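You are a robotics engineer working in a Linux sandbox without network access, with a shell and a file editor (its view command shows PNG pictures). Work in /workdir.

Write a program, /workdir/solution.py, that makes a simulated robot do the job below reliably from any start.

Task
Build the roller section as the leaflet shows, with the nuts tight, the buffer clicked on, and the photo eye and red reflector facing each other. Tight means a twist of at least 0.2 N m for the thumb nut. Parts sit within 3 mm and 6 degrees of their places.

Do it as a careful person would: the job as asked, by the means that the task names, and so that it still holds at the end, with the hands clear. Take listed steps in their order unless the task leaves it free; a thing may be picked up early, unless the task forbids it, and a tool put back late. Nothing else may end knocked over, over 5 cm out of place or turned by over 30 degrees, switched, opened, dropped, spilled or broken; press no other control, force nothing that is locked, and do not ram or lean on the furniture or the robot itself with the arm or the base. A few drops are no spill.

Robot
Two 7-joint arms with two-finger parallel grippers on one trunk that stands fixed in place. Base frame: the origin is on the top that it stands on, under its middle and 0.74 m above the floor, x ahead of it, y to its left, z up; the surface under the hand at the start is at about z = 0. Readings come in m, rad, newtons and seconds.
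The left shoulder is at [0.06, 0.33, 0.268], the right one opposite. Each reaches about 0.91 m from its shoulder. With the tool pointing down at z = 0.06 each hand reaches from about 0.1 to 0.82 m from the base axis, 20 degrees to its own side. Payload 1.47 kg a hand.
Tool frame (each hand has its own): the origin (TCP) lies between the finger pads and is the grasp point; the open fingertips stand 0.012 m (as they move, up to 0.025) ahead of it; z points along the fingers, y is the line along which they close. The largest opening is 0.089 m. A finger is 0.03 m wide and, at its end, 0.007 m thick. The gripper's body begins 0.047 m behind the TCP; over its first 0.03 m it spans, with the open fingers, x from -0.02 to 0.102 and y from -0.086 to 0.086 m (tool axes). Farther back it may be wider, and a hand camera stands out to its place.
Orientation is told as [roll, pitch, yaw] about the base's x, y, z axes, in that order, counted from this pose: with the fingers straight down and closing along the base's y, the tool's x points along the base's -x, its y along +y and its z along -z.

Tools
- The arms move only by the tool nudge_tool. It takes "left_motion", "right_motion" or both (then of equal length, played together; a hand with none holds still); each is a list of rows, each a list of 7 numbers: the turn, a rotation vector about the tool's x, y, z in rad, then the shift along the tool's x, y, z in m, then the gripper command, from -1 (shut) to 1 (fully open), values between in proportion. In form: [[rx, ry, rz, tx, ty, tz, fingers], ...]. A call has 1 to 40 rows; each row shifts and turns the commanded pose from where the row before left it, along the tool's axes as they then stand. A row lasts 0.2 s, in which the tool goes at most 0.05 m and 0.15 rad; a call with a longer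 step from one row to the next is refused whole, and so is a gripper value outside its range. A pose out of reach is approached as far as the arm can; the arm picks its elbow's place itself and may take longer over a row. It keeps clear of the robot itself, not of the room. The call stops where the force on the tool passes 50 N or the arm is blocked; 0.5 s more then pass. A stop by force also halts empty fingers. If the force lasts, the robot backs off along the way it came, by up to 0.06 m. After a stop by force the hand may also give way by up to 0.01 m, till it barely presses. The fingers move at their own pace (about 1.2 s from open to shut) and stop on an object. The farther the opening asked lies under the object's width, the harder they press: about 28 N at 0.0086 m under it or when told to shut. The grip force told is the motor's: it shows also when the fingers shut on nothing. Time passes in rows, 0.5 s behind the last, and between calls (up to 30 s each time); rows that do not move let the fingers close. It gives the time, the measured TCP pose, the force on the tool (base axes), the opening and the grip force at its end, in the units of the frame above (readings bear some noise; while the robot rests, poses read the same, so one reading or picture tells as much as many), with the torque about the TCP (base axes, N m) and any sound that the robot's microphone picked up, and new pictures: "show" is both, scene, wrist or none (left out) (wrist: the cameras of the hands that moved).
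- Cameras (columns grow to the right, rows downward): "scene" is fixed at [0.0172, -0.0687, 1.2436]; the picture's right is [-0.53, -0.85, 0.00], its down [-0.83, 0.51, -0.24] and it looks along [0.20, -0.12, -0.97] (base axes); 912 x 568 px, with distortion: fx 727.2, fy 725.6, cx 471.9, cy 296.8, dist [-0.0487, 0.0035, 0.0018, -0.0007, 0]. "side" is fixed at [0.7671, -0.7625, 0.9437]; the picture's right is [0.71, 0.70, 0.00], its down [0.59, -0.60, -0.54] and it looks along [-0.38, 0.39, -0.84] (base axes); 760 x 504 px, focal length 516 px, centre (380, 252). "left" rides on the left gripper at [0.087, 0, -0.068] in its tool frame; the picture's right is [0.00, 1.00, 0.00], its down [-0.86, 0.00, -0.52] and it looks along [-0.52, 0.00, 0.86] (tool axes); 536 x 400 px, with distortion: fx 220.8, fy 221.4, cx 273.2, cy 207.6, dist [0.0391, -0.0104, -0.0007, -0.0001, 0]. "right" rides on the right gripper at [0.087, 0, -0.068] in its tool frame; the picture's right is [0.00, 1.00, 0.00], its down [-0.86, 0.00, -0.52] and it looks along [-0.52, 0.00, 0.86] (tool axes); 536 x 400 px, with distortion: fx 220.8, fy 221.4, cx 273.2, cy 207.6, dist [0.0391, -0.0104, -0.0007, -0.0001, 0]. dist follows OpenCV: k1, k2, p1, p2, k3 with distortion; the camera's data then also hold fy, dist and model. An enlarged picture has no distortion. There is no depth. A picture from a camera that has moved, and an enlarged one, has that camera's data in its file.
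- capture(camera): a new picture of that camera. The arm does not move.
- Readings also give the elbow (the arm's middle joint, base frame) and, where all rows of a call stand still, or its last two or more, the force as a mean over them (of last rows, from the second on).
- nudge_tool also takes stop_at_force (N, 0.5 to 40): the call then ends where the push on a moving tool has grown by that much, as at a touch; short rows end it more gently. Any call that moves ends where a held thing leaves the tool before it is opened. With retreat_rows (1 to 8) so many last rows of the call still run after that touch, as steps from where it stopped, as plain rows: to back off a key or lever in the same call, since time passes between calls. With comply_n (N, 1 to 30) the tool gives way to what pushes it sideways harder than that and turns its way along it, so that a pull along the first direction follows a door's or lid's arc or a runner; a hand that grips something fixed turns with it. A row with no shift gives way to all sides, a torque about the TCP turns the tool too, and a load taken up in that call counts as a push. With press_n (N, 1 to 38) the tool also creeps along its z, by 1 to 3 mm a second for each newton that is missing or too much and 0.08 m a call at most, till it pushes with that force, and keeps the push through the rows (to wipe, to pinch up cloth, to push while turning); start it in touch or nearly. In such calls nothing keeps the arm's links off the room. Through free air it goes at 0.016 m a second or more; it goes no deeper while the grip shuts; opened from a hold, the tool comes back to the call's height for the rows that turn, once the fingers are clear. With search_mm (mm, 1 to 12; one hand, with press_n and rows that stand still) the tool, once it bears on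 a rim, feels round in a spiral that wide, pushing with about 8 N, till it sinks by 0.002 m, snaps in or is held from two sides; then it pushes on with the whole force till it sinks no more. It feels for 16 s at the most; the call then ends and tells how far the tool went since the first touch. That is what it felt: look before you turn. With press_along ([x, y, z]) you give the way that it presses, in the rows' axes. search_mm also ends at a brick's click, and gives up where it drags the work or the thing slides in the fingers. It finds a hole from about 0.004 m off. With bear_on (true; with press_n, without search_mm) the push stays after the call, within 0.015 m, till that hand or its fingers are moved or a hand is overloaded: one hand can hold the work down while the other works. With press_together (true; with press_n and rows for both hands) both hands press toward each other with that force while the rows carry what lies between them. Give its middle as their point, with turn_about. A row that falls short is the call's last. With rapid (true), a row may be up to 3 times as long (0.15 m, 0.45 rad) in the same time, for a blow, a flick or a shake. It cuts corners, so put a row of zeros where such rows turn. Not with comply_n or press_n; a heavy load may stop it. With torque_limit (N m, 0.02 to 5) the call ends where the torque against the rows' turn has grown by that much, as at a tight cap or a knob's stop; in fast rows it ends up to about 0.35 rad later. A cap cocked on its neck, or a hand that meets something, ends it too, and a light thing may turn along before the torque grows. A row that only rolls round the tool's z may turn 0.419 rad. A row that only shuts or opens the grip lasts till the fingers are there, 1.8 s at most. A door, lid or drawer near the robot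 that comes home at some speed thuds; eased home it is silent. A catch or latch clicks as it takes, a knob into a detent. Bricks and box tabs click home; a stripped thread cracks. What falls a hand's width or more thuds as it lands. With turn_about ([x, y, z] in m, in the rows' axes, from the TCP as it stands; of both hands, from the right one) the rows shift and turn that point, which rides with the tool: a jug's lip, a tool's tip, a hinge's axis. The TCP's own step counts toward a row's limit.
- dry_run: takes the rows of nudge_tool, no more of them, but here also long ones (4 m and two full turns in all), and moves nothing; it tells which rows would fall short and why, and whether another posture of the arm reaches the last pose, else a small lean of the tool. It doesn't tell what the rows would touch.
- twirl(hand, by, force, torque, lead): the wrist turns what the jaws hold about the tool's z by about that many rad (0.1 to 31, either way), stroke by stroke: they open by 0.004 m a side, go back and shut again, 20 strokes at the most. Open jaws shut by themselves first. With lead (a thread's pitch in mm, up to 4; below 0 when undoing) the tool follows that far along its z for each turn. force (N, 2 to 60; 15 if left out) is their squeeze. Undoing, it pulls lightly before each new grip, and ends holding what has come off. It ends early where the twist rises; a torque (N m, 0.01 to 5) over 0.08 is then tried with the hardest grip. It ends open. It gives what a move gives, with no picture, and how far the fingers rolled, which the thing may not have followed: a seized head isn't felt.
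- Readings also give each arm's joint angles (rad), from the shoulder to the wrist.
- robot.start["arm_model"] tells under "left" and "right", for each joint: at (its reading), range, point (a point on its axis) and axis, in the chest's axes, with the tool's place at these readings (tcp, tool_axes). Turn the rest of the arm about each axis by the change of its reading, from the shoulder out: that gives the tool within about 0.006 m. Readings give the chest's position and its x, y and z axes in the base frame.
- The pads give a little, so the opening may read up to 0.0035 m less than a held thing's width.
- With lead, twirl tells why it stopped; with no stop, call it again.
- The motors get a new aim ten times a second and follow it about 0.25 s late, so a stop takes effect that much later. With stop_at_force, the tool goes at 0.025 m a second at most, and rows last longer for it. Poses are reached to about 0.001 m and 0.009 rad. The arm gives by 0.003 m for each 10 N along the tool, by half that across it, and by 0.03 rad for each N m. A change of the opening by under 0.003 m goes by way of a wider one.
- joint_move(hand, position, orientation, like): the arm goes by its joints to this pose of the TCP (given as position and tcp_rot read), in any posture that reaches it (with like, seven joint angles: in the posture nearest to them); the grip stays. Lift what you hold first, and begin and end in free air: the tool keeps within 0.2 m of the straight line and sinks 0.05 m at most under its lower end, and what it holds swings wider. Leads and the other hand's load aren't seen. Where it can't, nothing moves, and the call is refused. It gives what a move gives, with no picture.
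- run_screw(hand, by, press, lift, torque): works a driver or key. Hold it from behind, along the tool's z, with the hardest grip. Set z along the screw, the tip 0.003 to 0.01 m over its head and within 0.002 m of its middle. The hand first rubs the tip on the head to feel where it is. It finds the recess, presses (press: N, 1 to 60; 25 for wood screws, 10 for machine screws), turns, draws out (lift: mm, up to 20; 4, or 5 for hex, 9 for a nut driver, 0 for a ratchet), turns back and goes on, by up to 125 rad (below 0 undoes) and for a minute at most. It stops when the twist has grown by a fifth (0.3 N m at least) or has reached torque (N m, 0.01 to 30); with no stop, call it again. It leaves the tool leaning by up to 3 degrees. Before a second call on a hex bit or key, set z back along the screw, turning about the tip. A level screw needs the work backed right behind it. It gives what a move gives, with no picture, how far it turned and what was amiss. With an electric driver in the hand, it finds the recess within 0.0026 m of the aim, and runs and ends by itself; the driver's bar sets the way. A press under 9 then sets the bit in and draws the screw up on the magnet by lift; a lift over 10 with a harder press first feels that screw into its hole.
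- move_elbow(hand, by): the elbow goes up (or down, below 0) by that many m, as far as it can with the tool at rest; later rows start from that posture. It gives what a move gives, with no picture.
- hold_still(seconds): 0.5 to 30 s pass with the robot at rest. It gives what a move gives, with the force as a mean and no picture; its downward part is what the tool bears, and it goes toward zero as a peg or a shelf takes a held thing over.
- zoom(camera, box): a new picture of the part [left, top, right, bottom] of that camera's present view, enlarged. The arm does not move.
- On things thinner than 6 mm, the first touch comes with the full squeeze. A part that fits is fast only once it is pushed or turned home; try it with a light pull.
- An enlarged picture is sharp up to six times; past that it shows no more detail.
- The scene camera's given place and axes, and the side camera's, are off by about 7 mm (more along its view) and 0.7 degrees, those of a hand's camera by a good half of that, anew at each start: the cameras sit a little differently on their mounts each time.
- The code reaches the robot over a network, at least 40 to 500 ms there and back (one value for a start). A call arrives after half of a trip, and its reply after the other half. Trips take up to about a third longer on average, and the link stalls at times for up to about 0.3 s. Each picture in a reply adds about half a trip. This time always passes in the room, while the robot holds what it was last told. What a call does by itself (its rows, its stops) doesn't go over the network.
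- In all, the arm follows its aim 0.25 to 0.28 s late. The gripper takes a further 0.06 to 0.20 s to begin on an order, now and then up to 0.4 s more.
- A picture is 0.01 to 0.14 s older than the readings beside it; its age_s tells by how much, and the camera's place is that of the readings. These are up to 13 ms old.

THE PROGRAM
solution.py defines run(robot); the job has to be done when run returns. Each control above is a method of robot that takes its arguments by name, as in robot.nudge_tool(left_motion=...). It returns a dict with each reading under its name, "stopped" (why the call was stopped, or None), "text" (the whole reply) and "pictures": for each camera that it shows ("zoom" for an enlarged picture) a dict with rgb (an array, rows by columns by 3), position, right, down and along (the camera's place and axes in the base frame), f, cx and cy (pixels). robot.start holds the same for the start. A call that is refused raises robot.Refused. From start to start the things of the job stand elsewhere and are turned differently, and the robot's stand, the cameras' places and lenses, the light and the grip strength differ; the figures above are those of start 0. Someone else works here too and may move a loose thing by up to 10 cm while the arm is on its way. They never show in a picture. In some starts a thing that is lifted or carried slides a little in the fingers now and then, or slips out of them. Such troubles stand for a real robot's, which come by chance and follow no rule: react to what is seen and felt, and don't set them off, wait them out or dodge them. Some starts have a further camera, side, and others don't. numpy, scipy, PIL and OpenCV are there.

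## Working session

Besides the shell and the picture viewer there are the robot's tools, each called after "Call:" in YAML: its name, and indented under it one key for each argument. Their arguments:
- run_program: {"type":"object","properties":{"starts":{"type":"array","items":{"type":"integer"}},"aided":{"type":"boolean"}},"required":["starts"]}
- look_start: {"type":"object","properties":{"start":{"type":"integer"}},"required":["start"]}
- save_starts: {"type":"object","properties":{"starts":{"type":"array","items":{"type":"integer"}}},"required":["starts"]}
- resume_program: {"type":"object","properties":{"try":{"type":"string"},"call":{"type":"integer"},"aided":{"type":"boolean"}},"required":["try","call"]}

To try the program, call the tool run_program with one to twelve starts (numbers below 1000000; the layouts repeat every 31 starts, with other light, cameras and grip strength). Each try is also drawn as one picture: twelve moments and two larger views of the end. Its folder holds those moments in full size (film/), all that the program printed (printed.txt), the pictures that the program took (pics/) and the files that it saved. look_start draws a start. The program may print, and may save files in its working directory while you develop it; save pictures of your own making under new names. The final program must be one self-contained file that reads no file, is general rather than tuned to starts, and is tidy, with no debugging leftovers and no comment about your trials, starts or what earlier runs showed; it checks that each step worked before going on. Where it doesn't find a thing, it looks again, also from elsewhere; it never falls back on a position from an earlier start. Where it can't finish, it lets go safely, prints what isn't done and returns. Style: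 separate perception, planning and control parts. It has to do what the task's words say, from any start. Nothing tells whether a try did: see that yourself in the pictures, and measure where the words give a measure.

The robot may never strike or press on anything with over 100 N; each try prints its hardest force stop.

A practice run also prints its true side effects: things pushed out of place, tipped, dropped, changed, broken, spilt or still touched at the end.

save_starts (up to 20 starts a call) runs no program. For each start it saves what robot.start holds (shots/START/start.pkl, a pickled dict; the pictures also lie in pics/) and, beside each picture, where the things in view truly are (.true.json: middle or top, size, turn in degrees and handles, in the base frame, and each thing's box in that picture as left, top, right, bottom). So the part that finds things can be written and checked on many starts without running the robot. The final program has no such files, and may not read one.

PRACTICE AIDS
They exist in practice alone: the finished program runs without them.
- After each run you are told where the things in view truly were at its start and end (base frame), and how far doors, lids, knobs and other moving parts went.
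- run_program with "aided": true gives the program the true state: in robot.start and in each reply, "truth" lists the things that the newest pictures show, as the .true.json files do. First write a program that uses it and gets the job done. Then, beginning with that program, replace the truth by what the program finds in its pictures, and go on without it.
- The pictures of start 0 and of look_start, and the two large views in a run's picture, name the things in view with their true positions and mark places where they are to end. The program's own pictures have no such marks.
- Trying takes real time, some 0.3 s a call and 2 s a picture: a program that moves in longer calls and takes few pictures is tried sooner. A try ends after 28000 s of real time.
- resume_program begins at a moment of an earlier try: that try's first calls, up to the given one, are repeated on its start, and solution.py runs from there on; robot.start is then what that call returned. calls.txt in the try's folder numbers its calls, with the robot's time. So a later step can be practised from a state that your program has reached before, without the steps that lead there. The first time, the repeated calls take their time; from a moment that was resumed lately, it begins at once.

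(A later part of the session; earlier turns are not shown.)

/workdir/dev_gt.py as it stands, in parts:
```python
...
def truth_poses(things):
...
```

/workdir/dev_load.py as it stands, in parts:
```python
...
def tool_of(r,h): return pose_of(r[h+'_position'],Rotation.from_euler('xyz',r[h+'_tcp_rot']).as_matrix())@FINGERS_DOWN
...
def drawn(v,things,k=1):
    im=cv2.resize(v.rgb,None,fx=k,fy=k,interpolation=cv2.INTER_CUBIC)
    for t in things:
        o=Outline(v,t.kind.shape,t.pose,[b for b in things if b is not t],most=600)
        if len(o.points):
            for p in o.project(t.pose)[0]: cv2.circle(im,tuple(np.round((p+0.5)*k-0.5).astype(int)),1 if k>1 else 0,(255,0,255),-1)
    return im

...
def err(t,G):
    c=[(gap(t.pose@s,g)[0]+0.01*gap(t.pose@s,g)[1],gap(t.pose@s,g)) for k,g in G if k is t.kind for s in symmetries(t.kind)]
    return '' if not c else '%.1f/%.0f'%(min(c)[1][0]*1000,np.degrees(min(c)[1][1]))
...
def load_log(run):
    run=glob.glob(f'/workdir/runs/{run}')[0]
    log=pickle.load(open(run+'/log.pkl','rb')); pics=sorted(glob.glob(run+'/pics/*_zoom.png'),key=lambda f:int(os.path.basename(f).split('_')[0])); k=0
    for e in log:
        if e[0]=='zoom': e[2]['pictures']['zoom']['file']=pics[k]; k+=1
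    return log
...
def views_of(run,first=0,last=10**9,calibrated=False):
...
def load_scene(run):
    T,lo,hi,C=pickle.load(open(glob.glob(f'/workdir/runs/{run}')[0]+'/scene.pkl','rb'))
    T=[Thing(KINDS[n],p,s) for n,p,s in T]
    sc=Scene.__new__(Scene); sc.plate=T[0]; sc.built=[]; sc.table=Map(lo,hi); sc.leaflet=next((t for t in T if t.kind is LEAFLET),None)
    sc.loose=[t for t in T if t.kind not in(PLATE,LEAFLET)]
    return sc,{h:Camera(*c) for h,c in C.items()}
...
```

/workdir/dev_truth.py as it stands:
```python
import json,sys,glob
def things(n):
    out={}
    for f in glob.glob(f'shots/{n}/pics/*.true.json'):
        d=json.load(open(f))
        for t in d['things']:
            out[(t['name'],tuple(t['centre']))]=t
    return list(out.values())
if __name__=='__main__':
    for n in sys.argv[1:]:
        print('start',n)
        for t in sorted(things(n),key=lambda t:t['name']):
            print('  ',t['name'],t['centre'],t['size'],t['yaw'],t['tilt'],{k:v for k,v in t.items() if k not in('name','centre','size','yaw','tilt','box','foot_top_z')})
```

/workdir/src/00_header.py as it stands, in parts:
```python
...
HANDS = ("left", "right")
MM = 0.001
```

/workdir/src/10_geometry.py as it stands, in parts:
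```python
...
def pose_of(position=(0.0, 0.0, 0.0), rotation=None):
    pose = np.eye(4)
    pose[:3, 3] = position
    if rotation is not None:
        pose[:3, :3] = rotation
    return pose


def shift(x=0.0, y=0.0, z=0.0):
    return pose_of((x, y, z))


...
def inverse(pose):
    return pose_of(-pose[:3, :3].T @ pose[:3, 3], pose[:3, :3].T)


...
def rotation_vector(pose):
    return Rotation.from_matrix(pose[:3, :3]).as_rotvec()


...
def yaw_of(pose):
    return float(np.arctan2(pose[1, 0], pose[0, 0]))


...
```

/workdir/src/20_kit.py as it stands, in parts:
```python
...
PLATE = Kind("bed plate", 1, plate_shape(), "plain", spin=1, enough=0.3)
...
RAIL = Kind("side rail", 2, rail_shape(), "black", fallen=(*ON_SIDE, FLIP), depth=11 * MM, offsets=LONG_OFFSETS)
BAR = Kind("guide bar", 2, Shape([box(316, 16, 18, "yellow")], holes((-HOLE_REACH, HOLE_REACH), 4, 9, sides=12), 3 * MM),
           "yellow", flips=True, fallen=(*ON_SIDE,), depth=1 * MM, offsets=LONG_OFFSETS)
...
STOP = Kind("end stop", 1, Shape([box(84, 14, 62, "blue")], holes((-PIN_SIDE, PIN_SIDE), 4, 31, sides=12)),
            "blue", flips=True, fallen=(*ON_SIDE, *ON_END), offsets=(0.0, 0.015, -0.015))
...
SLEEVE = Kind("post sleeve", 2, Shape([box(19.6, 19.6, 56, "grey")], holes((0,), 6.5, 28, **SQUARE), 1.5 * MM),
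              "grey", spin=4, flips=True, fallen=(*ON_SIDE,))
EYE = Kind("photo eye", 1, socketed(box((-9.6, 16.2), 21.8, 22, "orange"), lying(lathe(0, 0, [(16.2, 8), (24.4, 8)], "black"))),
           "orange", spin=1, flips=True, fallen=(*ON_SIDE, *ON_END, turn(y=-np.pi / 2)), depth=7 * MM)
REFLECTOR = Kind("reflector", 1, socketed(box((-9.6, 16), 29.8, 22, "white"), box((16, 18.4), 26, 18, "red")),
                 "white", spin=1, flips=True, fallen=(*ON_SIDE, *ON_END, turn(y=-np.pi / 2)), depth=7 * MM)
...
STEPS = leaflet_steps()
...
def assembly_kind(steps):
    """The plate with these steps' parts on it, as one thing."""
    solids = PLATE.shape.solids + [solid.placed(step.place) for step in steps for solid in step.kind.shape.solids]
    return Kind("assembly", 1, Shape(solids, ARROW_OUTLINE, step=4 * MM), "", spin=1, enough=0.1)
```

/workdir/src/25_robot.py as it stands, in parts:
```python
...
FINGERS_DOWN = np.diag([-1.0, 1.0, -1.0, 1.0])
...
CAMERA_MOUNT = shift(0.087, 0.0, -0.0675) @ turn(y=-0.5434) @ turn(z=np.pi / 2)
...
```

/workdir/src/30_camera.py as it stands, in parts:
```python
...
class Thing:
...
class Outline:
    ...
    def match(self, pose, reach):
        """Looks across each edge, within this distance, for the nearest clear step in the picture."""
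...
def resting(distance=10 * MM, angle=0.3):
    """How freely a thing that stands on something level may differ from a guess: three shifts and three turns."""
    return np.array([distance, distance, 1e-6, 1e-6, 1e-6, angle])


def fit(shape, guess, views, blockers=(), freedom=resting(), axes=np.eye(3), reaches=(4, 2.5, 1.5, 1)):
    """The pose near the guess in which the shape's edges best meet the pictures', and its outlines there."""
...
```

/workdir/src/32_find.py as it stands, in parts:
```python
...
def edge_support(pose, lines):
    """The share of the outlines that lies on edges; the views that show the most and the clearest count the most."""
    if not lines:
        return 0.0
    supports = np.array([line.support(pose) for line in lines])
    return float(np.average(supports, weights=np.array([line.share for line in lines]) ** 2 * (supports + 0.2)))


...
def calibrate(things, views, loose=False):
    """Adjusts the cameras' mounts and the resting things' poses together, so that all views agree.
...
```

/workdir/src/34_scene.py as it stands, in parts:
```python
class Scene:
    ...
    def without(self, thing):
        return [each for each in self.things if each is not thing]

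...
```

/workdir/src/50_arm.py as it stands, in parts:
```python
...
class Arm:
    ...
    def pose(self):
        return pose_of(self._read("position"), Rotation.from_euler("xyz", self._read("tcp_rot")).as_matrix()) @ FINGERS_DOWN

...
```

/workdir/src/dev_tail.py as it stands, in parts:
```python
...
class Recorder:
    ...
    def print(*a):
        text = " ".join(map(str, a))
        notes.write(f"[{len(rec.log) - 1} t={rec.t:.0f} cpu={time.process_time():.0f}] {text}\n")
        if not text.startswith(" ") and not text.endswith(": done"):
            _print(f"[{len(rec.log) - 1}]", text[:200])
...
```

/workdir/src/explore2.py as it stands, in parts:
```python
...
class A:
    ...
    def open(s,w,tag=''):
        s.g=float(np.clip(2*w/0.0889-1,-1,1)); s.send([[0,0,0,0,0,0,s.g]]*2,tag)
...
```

```bash
cd /workdir; cat dev_gt.py; cat > /tmp/a.py <<'EOF'
exec(open('/workdir/dev_load.py').read())
log=load_log('016_start9')
e=[e for e in log if e[0]=='zoom'][20]
print({k:v for k,v in e[2].items() if k!='truth'})
for t in e[2]['truth'][:6]: print(t)
print(log[0][2]['pictures']['left'])
EOF
./py /tmp/a.py
```

```text
# truth -> (kind, pose); needs the kit in the namespace
def truth_poses(things):
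    out=[]
    for t in things:
        c=np.array(t['centre']); y=np.radians(t['yaw']); n=t['name']
        k={'conveyor bed plate':PLATE,'slotted side rail':RAIL,'guide bar':BAR,'steel roller':STEEL_ROLLER,'red rubber roller':RED_ROLLER,'end stop':STOP,'post sleeve':SLEEVE,'photo eye':EYE,'reflector':REFLECTOR}.get(n)
        if k is None: continue
        if k is PLATE: c[2]=0
        if k in(STOP,EYE): y+=np.pi/2
        if k is REFLECTOR: y-=np.pi/2
        P=flat_pose(c[0],c[1],y,c[2])
        if k in(EYE,REFLECTOR): P=P@shift(-k.shape.middle[0])
        out.append((k,P))
    return out
{'stopped': None, 'text': '1.19 times; it has an f, cx and cy of its own', '1.19 times; it has an f, cx and cy of its own': '', 'pictures': {'zoom': {'position': array([ 0.5 , -0.1 ,  0.32]), 'right': array([-1.  ,  0.03,  0.01]), 'down': array([0.03, 0.85, 0.52]), 'along': array([ 0.01,  0.52, -0.85]), 'f': 262.7, 'cx': 228.9, 'cy': 172.1, 'age_s': 0.032, 'file': '/workdir/runs/016_start9/pics/069_zoom.png'}}}
{'name': 'conveyor bed plate', 'centre': [0.434, -0.022, 0.046], 'size': [0.363, 0.224, 0.091], 'yaw': -92.0, 'tilt': 0, 'foot_top_z': [0.0, 0.091]}
{'name': 'slotted side rail', 'centre': [0.503, -0.01, 0.235], 'size': [0.316, 0.016, 0.036], 'yaw': -92.0, 'tilt': 3, 'foot_top_z': [0.208, 0.262]}
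{'name': 'guide bar', 'centre': [0.46, -0.48, 0.009], 'size': [0.316, 0.016, 0.018], 'yaw': -6.0, 'tilt': 0, 'foot_top_z': [0.0, 0.018]}
{'name': 'slotted side rail', 'centre': [0.365, -0.348, 0.018], 'size': [0.316, 0.016, 0.036], 'yaw': -177.0, 'tilt': 0, 'foot_top_z': [0.0, 0.036]}
{'name': 'guide bar', 'centre': [0.483, -0.423, 0.009], 'size': [0.316, 0.016, 0.018], 'yaw': 0.0, 'tilt': 0, 'foot_top_z': [0.0, 0.018]}
{'name': 'steel roller', 'centre': [0.466, 0.501, 0.016], 'size': [0.152, 0.032, 0.032], 'yaw': -54.0, 'tilt': 0, 'foot_top_z': [0.0, 0.032]}
{'position': array([0.36, 0.27, 0.39]), 'right': array([0., 1., 0.]), 'down': array([ 0.86, -0.  ,  0.52]), 'along': array([ 0.52,  0.  , -0.86]), 'f': 220.8, 'cx': 273.2, 'cy': 207.6, 'fy': 221.4, 'dist': array([ 0.04, -0.01, -0.  , -0.  ,  0.  ]), 'model': 'radial', 'age_s': 0.043}
```

```bash
cd /workdir; cat > /tmp/a.py <<'EOF'
exec(open('/workdir/dev_load.py').read())
np.set_printoptions(precision=3,suppress=True,linewidth=200)
def pic_pose(p): return pose_of(p['position'],np.column_stack([p['right'],p['down'],p['along']]))
for run in ['016_start9','016_start5','016_start2','016_start7','016_start10']:
    log=load_log(run)
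    C=load_scene(run)[1]
    for h in HANDS:
        m=inverse(tool_of(log[0][2],h))@pic_pose(log[0][2]['pictures'][h])
        e=inverse(CAMERA_MOUNT)@m
        E=[]
        for x in log:
            if 'left_position' in x[2]: r=x[2]
            if x[0]=='zoom' and x[1]['camera']==h:
                mm=inverse(CAMERA_MOUNT)@inverse(tool_of(r,h))@pic_pose(x[2]['pictures']['zoom']); E.append([*mm[:3,3],*rotation_vector(mm)])
        E=np.array(E)*1e3
        c=inverse(CAMERA_MOUNT)@C[h].mount
        print(run,h,'start',e[:3,3]*1e3,rotation_vector(e)*1e3,'| mean',E.mean(0).round(1),'sd',E.std(0).round(1),'| calib',(c[:3,3]*1e3).round(1),(rotation_vector(c)*1e3).round(1),(C[h].skew*1e3).round(1))
EOF
./py /tmp/a.py
```

```text
016_start9 left start [0.5   0.942 0.569] [-0.604  0.597  2.056] | mean [-0.8  0.2 -0.3  0.1 -1.6  0.3] sd [0.4 0.6 0.4 1.1 0.8 0.8] | calib [-4.4 -0.1 10.5] [ 0.5 -1.7  2.8] [-2.3  2.1]
016_start9 right start [ 0.2   -0.48  -0.173] [-1.016  0.724  2.469] | mean [-0.3  0.8  0.8  0.6 -1.5  0.4] sd [0.5 0.5 0.3 0.9 0.9 1.5] | calib [-2.5 -2.3 -1.9] [-0.9  0.4 -2.3] [ 0.3 -0. ]
016_start5 left start [ 1.3    0.07  -0.308] [-0.072  0.211  0.65 ] | mean [-0.6  1.   0.4 -0.2 -0.1 -0.5] sd [0.7 0.5 0.3 0.7 0.8 0.6] | calib [-2.4  2.2  1.8] [ 7.4  3.2 -0.8] [-0.7 -0.1]
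016_start5 right start [-0.887 -0.035  0.126] [0.762 0.406 0.133] | mean [ 0.5  0.6  0.5  0.  -0.4 -0.2] sd [0.6 0.6 0.6 0.9 0.6 0.8] | calib [ 0.9  2.4 -4.4] [1.2 0.4 0. ] [2.2 1.3]
016_start2 left start [0.9   0.633 0.499] [0.065 0.93  0.373] | mean [-0.4  0.1 -0.2 -0.7  0.1 -0.8] sd [0.7 0.6 0.4 1.9 2.7 0.8] | calib [ 2.2  2.1 -1.7] [ 0.6 -2.4 -0.1] [3.8 4.1]
016_start2 right start [-0.108 -0.685 -0.093] [-0.49   2.557  0.255] | mean [-0.   0.8  0.5 -0.3 -0.6 -0.6] sd [0.6 0.4 0.2 0.9 0.7 0.8] | calib [-3.5  5.5 12.4] [6.2 2.3 5.3] [-1.3 -1.3]
016_start7 left start [ 0.8   -0.205 -0.241] [-0.604 -0.785 -0.433] | mean [-0.4  0.9  0.3  0.2  0.3  0.2] sd [0.6 0.5 0.3 0.8 0.8 0.8] | calib [-1.4  0.9 -6.7] [-5.  3. -8.] [-1.8  1.2]
016_start7 right start [-0.7    0.462  0.396] [-0.964 -0.667  0.042] | mean [ 0.3  0.6  0.4  0.   0.2 -0.1] sd [0.6 0.6 0.3 1.  0.5 0.8] | calib [2.8 2.5 2.2] [3.3 2.5 2. ] [-0.8  3.3]
016_start10 left start [ 0.6   -0.169 -0.687] [0.785 0.47  1.792] | mean [-0.5  1.   0.2 -0.7 -0.6  0.8] sd [0.8 0.5 0.3 0.7 0.9 0.5] | calib [-0.4 -0.3 -8.9] [ 1.6 -3.4  3.8] [-0.4  3.9]
016_start10 right start [-0.7    0.275 -0.068] [-0.072  0.327  1.717] | mean [ 0.3  0.6  0.6 -0.1 -1.1  0.5] sd [0.6 0.5 0.3 1.1 0.9 0.7] | calib [ 3.4 -0.7  1.8] [ 2.3  7.6 -3.8] [2.8 6.6]
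```

```bash
cd /workdir; cat > /tmp/a.py <<'EOF'
exec(open('/workdir/dev_load.py').read())
import copy
np.set_printoptions(precision=2,suppress=True,linewidth=200)
def pic_pose(p): return pose_of(p['position'],Rotation.from_matrix(np.column_stack([p['right'],p['down'],p['along']])).as_matrix())
for run in sys.argv[1:]:
    log=load_log(run)
    nb=int(open(f'runs/{run}/notes.txt').readline()[1:].split()[0])
    for src in ('reading','picture'):
        sc,_=load_scene(run)
        cams,V=views_of(run,0,nb,calibrated=True)
        if src=='picture':
            for v in V: v.tool=pic_pose(log[v.n][2]['pictures']['zoom'])@inverse(CAMERA_MOUNT)
        T=[sc.plate]+[t for t in sc.loose if t.score>0.6 and t.kind in (RAIL,BAR,STOP)]
        calibrate(T,V); calibrate(T,V)
        R=[]
        for v in V:
            for t in T+[t for t in sc.loose if t.kind in (SLEEVE,EYE,REFLECTOR)][:0]:
                o=sc.without(t)
                p,lines=fit(t.kind.shape,t.pose,[v],o,resting(4*MM,0.05))
                if lines and lines[0].share>0.6 and edge_support(p,lines)>0.6: R.append((p-t.pose)[:2,3]*1e3)
        R=np.array(R)
        G=[g for v in V for g in truth_poses(v.truth or [])]
        print(run,src,len(R),'rms',np.sqrt((R**2).mean(0)),'vs truth',[err(t,G) for t in T],[((inverse(CAMERA_MOUNT)@c.mount)[:3,3]*1e3).round(1) for c in cams.values()])
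EOF
./py /tmp/a.py 016_start9 016_start5 016_start2 016_start7 016_start10 016_start11
```

```text
016_start9 reading 14 rms [0.19 0.24] vs truth ['0.7/0', '0.6/0', '0.1/0', '0.4/0', '0.4/0', '0.4/1'] [array([-4.4, -0.1, 10.5]), array([-2.6, -2.2, -1.9])]
016_start9 picture 14 rms [0.66 0.58] vs truth ['0.7/0', '1.3/0', '1.4/0', '1.0/0', '1.3/0', '0.6/1'] [array([-3.1, -0.2, 12. ]), array([-2.1, -2.5, -2.9])]
016_start5 reading 12 rms [0.25 0.21] vs truth ['0.4/0', '0.1/0', '0.3/0', '0.2/0', '0.4/0', '0.7/0'] [array([-2.4,  2.2,  1.8]), array([ 0.9,  2.4, -4.4])]
016_start5 picture 13 rms [0.27 0.68] vs truth ['1.0/0', '0.6/0', '0.5/0', '0.6/0', '1.3/0', '1.3/0'] [array([-4. ,  2.1,  0.8]), array([ 2. ,  2.6, -4.9])]
016_start2 reading 18 rms [0.51 0.17] vs truth ['0.3/0', '0.3/0', '0.7/0', '0.2/0', '0.3/0', '1.1/0'] [array([ 2.2,  2.1, -1.7]), array([-3.4,  5.5, 12.4])]
016_start2 picture 18 rms [0.45 0.32] vs truth ['0.5/0', '0.6/0', '1.0/0', '0.9/0', '0.8/0', '1.6/1'] [array([ 0.9,  2.7, -1.7]), array([-1.5,  4.1, 11.6])]
016_start7 reading 19 rms [0.3  0.22] vs truth ['0.2/0', '0.6/0', '0.5/0', '0.2/0', '0.2/0', '0.4/0'] [array([-1.4,  0.9, -6.7]), array([2.8, 2.5, 2.2])]
016_start7 picture 19 rms [0.39 0.46] vs truth ['0.7/0', '1.5/0', '1.1/0', '1.1/0', '1.1/0', '0.3/0'] [array([-1.1, -0.8, -8.1]), array([3.3, 2.6, 1.8])]
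016_start10 reading 14 rms [0.32 0.13] vs truth ['0.2/0', '0.7/0', '0.5/0', '0.7/1', '0.6/0', '0.4/0'] [array([-0.4, -0.3, -8.9]), array([ 3.4, -0.7,  1.8])]
016_start10 picture 14 rms [0.38 0.62] vs truth ['0.7/0', '0.2/0', '0.8/0', '0.7/0', '0.7/0', '0.8/0'] [array([-1.4, -0.6, -9.5]), array([ 3.6, -1.2,  1.9])]
016_start11 reading 12 rms [0.32 0.29] vs truth ['0.8/0', '1.1/0', '1.0/0', '1.0/0', '1.1/0', '0.9/0'] [array([1.5, 2. , 1.9]), array([ 1.3, -2. , -4.7])]
016_start11 picture 12 rms [0.54 0.67] vs truth ['0.9/0', '1.3/0', '0.6/0', '1.2/0', '1.4/0', '1.2/0'] [array([0.8, 0.5, 0.9]), array([ 0.6, -1.7, -4.5])]
```

```bash
cd /workdir; ./tr 016_start2 60 80; cat > /tmp/a.py <<'EOF'
exec(open('/workdir/dev_load.py').read())
import re
for run in sys.argv[1:]:
    sc,_=load_scene(run)
    cams,V=views_of(run,calibrated=True); V={v.n:v for v in V}
    pos=sc.plate.pose[:2,3].copy(); out=[]
    for l in open(f'runs/{run}/notes.txt'):
        m=re.match(r'\[(\d+).*\]   plate ([\d.]+) \[(.*)\]',l)
        if m:
            n=int(m[1]); s=float(m[2]); d=np.array(m[3].split(),float)*1e-3
            if s>0.42: pos=pos+d
            g=[p for k,p in truth_poses(V[n].truth or []) if k is PLATE]
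            if g: out.append(f'{n}:z{V[n].tool[2,3]*1e3:.0f} s{s} e{((pos-g[0][:2,3])*1e3).round(1)}')
    print(run,' | '.join(out[:16]))
EOF
./py /tmp/a.py 016_start9 016_start5 016_start2 016_start7 016_start10 016_start11
```

```text
60 zoom l 
    # verify 0.89 [-0.1 -0.2  0.9] 0.1
    # side rail 1: done
61 dry_r l 11r d[-160.2 -222.6 208.4] g26  every row is in reach
62 nudge l 14r d[-361.0 65.9 0.3] g40  -> t160 [296.7 -96.2 249.7] [-0.002 0.002 3.101] F[0.3 0.0 -0.5] T[0.01 0.00 0.01] o39.6
63 zoom l 
64 nudge l 6r d[-0.7 -2.5 157.7] g40  -> t163 [294.8 -91.7 92.3] [-0.002 0.002 3.101] F[0.2 -0.5 0.5] T[-0.01 0.04 0.00] o39.6
65 zoom l 
    # near side rail 0.87 [np.float64(0.78)] [-0.5 -0.2]
66 nudge l 4r d[1.2 2.0 28.3] g40 stop_at_force=6 -> t165 [296.1 -94.1 63.2] [-0.002 0.002 3.101] F[-0.4 0.1 -0.7] T[0.00 -0.01 -0.04] o39.6
67 nudge l 5r d[-0.2 -0.4 31.2] g40 stop_at_force=6 -> t167 [295.2 -93.1 33.2] [-0.003 0.002 3.101] F[0.8 0.1 -0.3] T[0.01 -0.02 -0.01] o39.6
68 nudge l 2r d[0.0 0.0 0.0] g0  -> t169 [295.3 -93.0 33.3] [-0.003 0.002 3.101] F[-0.6 0.1 1.8] T[0.00 0.24 -0.10] o16.1
69 nudge l 9r d[0.5 0.5 -216.7] g0  -> t171 [296.9 -93.8 249.7] [0.004 -0.005 3.103] F[0.2 1.0 -1.4] T[-0.01 0.02 -0.01] o16.1
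70 nudge l 14r d[235.5 -211.3 -1.3] g0  -> t175 [353.1 213.5 249.4] [-0.007 0.007 -1.578] F[-0.1 -0.2 -1.5] T[0.00 0.00 0.01] o16.1
71 zoom l 
    # in hand side rail 0.65 [-0.1  0.  -0.5] -0.1
72 zoom l 
    # plate 0.57 [-2.8  2.1]
73 nudge l 5r d[2.5 -1.6 133.1] g0  -> t177 [352.0 215.8 117.6] [0.000 -0.003 -1.581] F[0.0 0.2 -1.2] T[0.01 0.02 0.03] o16.1
74 nudge l 3r d[0.6 -0.8 1.3] g0  -> t178 [351.3 216.5 116.1] [-0.002 -0.003 -1.581] F[-0.5 0.6 -1.4] T[-0.01 0.00 -0.03] o16.1
75 nudge l 9r d[0.0 0.1 74.8] g0 stop_at_force=8 -> t180 [350.8 215.7 107.2] [0.002 -0.002 -1.581] F[-0.2 0.3 0.9] T[0.19 -0.02 0.09] o16.1 STOP stopped in row 2 (left hand): the force on the tool changed by as much as was asked; the commanded pose now lies on the row's line
76 nudge l 2r d[0.0 0.0 0.0] g0 press_n=8 search_mm=4 -> t185 [348.8 214.4 94.9] [0.005 -0.082 -1.614] F[0.6 0.6 0.2] T[0.00 -0.03 0.04] o16.1 STOP stopped in row 2 (left hand): it sank and bears again, or is held from two sides; the commanded pose is now the measured one
77 nudge l 7r d[4.4 -0.3 53.4] g0 stop_at_force=8 -> t186 [348.7 214.7 93.7] [0.003 -0.080 -1.614] F[-0.2 0.6 -2.0] T[0.00 -0.01 0.00] o16.1 STOP stopped in row 1 (left hand): the force on the tool changed by as much as was asked; the commanded pose now lies on the row's line
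78 nudge l 2r d[0.0 0.0 0.0] g0 press_n=8 search_mm=4 -> t206 [342.2 215.8 40.6] [0.006 -0.084 -1.674] F[-1.6 -1.3 7.0] T[-0.09 0.19 0.57] o16.4
79 nudge l 2r d[0.0 0.0 0.0] g26  -> t208 [342.2 216.0 40.6] [0.002 -0.084 -1.660] F[0.8 -1.0 0.3] T[0.01 0.02 0.00] o25.5
80 nudge l 9r d[-18.0 13.0 -208.5] g26  -> t211 [353.6 216.7 246.9] [0.003 -0.084 -1.693] F[-0.3 0.0 -0.6] T[-0.02 0.04 -0.01] o25.5
016_start9 53:z249 s0.8 e[-0.1 -0.6] | 74:z250 s0.7 e[0.4 0.4] | 92:z169 s0.59 e[ 0.2 -0.8] | 111:z170 s0.61 e[ 0.7 -0.4] | 130:z250 s0.69 e[-0.6  0.8] | 149:z170 s0.64 e[0.8 1.2] | 158:z170 s0.62 e[0.1 0.7] | 176:z169 s0.59 e[0.4 0.1] | 196:z171 s0.63 e[0.4 0.4] | 215:z168 s0.56 e[0.1 0.4] | 255:z168 s0.62 e[0.1 1. ] | 276:z170 s0.63 e[0.  0.8] | 313:z169 s0.58 e[ 0.2 -0.1]
016_start5 57:z248 s0.84 e[-0.3 -0.5] | 77:z251 s0.7 e[-0.9 -0.3] | 122:z171 s0.75 e[-0.1 -0.8] | 147:z171 s0.69 e[-0.1 -1.3] | 168:z250 s0.71 e[1.1 0.1] | 186:z168 s0.65 e[-0.1 -1.3] | 195:z169 s0.67 e[-1.1 -1.4] | 256:z170 s0.64 e[-1.   0.2] | 275:z168 s0.74 e[-0.5  0.5] | 295:z169 s0.77 e[-0.2 -0.4] | 318:z171 s0.71 e[0.8 0.3] | 409:z169 s0.7 e[-0.6  0.2] | 444:z168 s0.66 e[-1.5 -0.2]
016_start2 53:z250 s0.76 e[-0.2 -0.3] | 72:z249 s0.57 e[-3.   1.8]
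016_start7 52:z251 s0.85 e[-0.1  0.8] | 87:z249 s0.7 e[0.8 1.2] | 107:z170 s0.67 e[-0.3 -0.2] | 129:z166 s0.64 e[-0.6 -1.2] | 162:z246 s0.65 e[-0.7  0.4] | 182:z171 s0.71 e[-0.4  0.3] | 209:z171 s0.7 e[-0.4  0.5] | 239:z171 s0.71 e[0.2 0.7] | 249:z170 s0.7 e[-0.4  0.2] | 269:z170 s0.61 e[-0.6  0.4]
016_start10 57:z249 s0.85 e[ 0.2 -0.5] | 78:z252 s0.76 e[0.1 0.3] | 99:z170 s0.71 e[-0.7 -0.4] | 131:z172 s0.61 e[-0.7 -0.1] | 152:z248 s0.71 e[-0.2  1.3] | 176:z169 s0.63 e[-1.8  0.4] | 196:z171 s0.59 e[-1.4 -0.3] | 231:z169 s0.59 e[-1.5 -0.6] | 249:z171 s0.6 e[-1.4 -1.1] | 282:z171 s0.6 e[-1.6 -1.2] | 315:z170 s0.61 e[-1.3 -1.4] | 352:z170 s0.6 e[-1.4 -1.2] | 387:z168 s0.59 e[-1.3 -1.3] | 423:z170 s0.6 e[-1.9 -1. ] | 457:z171 s0.59 e[-1.7 -0.8] | 493:z170 s0.58 e[-1.6 -1.1]
016_start11 52:z249 s0.8 e[-0.  -0.5] | 71:z254 s0.71 e[ 0.3 -0.5] | 91:z170 s0.71 e[-0.3 -2. ] | 114:z168 s0.7 e[-0.1 -1.1] | 136:z252 s0.73 e[0.2 1. ] | 158:z169 s0.67 e[-1.1  0.5] | 183:z168 s0.66 e[-0.8  0.6] | 201:z170 s0.61 e[-1.   0.3] | 237:z171 s0.58 e[-0.9  0.1] | 271:z170 s0.6 e[-0.7  0.3] | 304:z170 s0.62 e[-1.1  0.2] | 331:z169 s0.64 e[-1.1  0.1] | 365:z170 s0.65 e[-0.8  0. ] | 399:z168 s0.63 e[-0.2  0.1] | 432:z170 s0.64 e[-0.6 -0.2] | 467:z169 s0.6 e[-0.8  0.2]
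```

```bash
cd /workdir; cat > /tmp/a.py <<'EOF'
exec(open('/workdir/dev_load.py').read())
run='016_start2'
sc,_=load_scene(run)
cams,V=views_of(run,calibrated=True); V={v.n:v for v in V}
v=V[72]
sc.built=[STEPS[0]]
k=assembly_kind(tuple(sc.built))
held=Thing(RAIL,v.tool@FINGERS_DOWN@shift(z=-0.013))
print([t for t in v.truth if 'rail' in t['name'] or 'plate' in t['name']])
p,lines=fit(k.shape,sc.plate.pose,[v],[held],resting(3*MM,0.015))
print((p-sc.plate.pose)[:2,3]*1e3,yaw_of(p)-yaw_of(sc.plate.pose),[(l.share,len(l.points)) for l in lines])
a=drawn(v,[Thing(k,sc.plate.pose)],2); b=drawn(v,[Thing(k,p)],2)
cv2.imwrite('/tmp/o.png',np.hstack([cv2.resize(v.rgb,None,fx=2,fy=2,interpolation=cv2.INTER_CUBIC),b])[:,:,::-1]); print(v.rgb.shape,v.focal)
EOF
./py /tmp/a.py
```

```text
[{'name': 'conveyor bed plate', 'centre': [0.424, 0.198, 0.046], 'size': [0.363, 0.224, 0.091], 'yaw': -90.0, 'tilt': 0, 'foot_top_z': [0.0, 0.091]}, {'name': 'slotted side rail', 'centre': [0.494, 0.214, 0.028], 'size': [0.316, 0.016, 0.036], 'yaw': 90.0, 'tilt': 0, 'foot_top_z': [0.01, 0.046]}, {'name': 'slotted side rail', 'centre': [0.353, 0.214, 0.235], 'size': [0.316, 0.016, 0.036], 'yaw': 90.0, 'tilt': 0, 'foot_top_z': [0.216, 0.254]}]
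[-2.85  2.  ] -0.010180202040040998 [(np.float64(0.5470219435736677), 200)]
(396, 536, 3) 319.4
```

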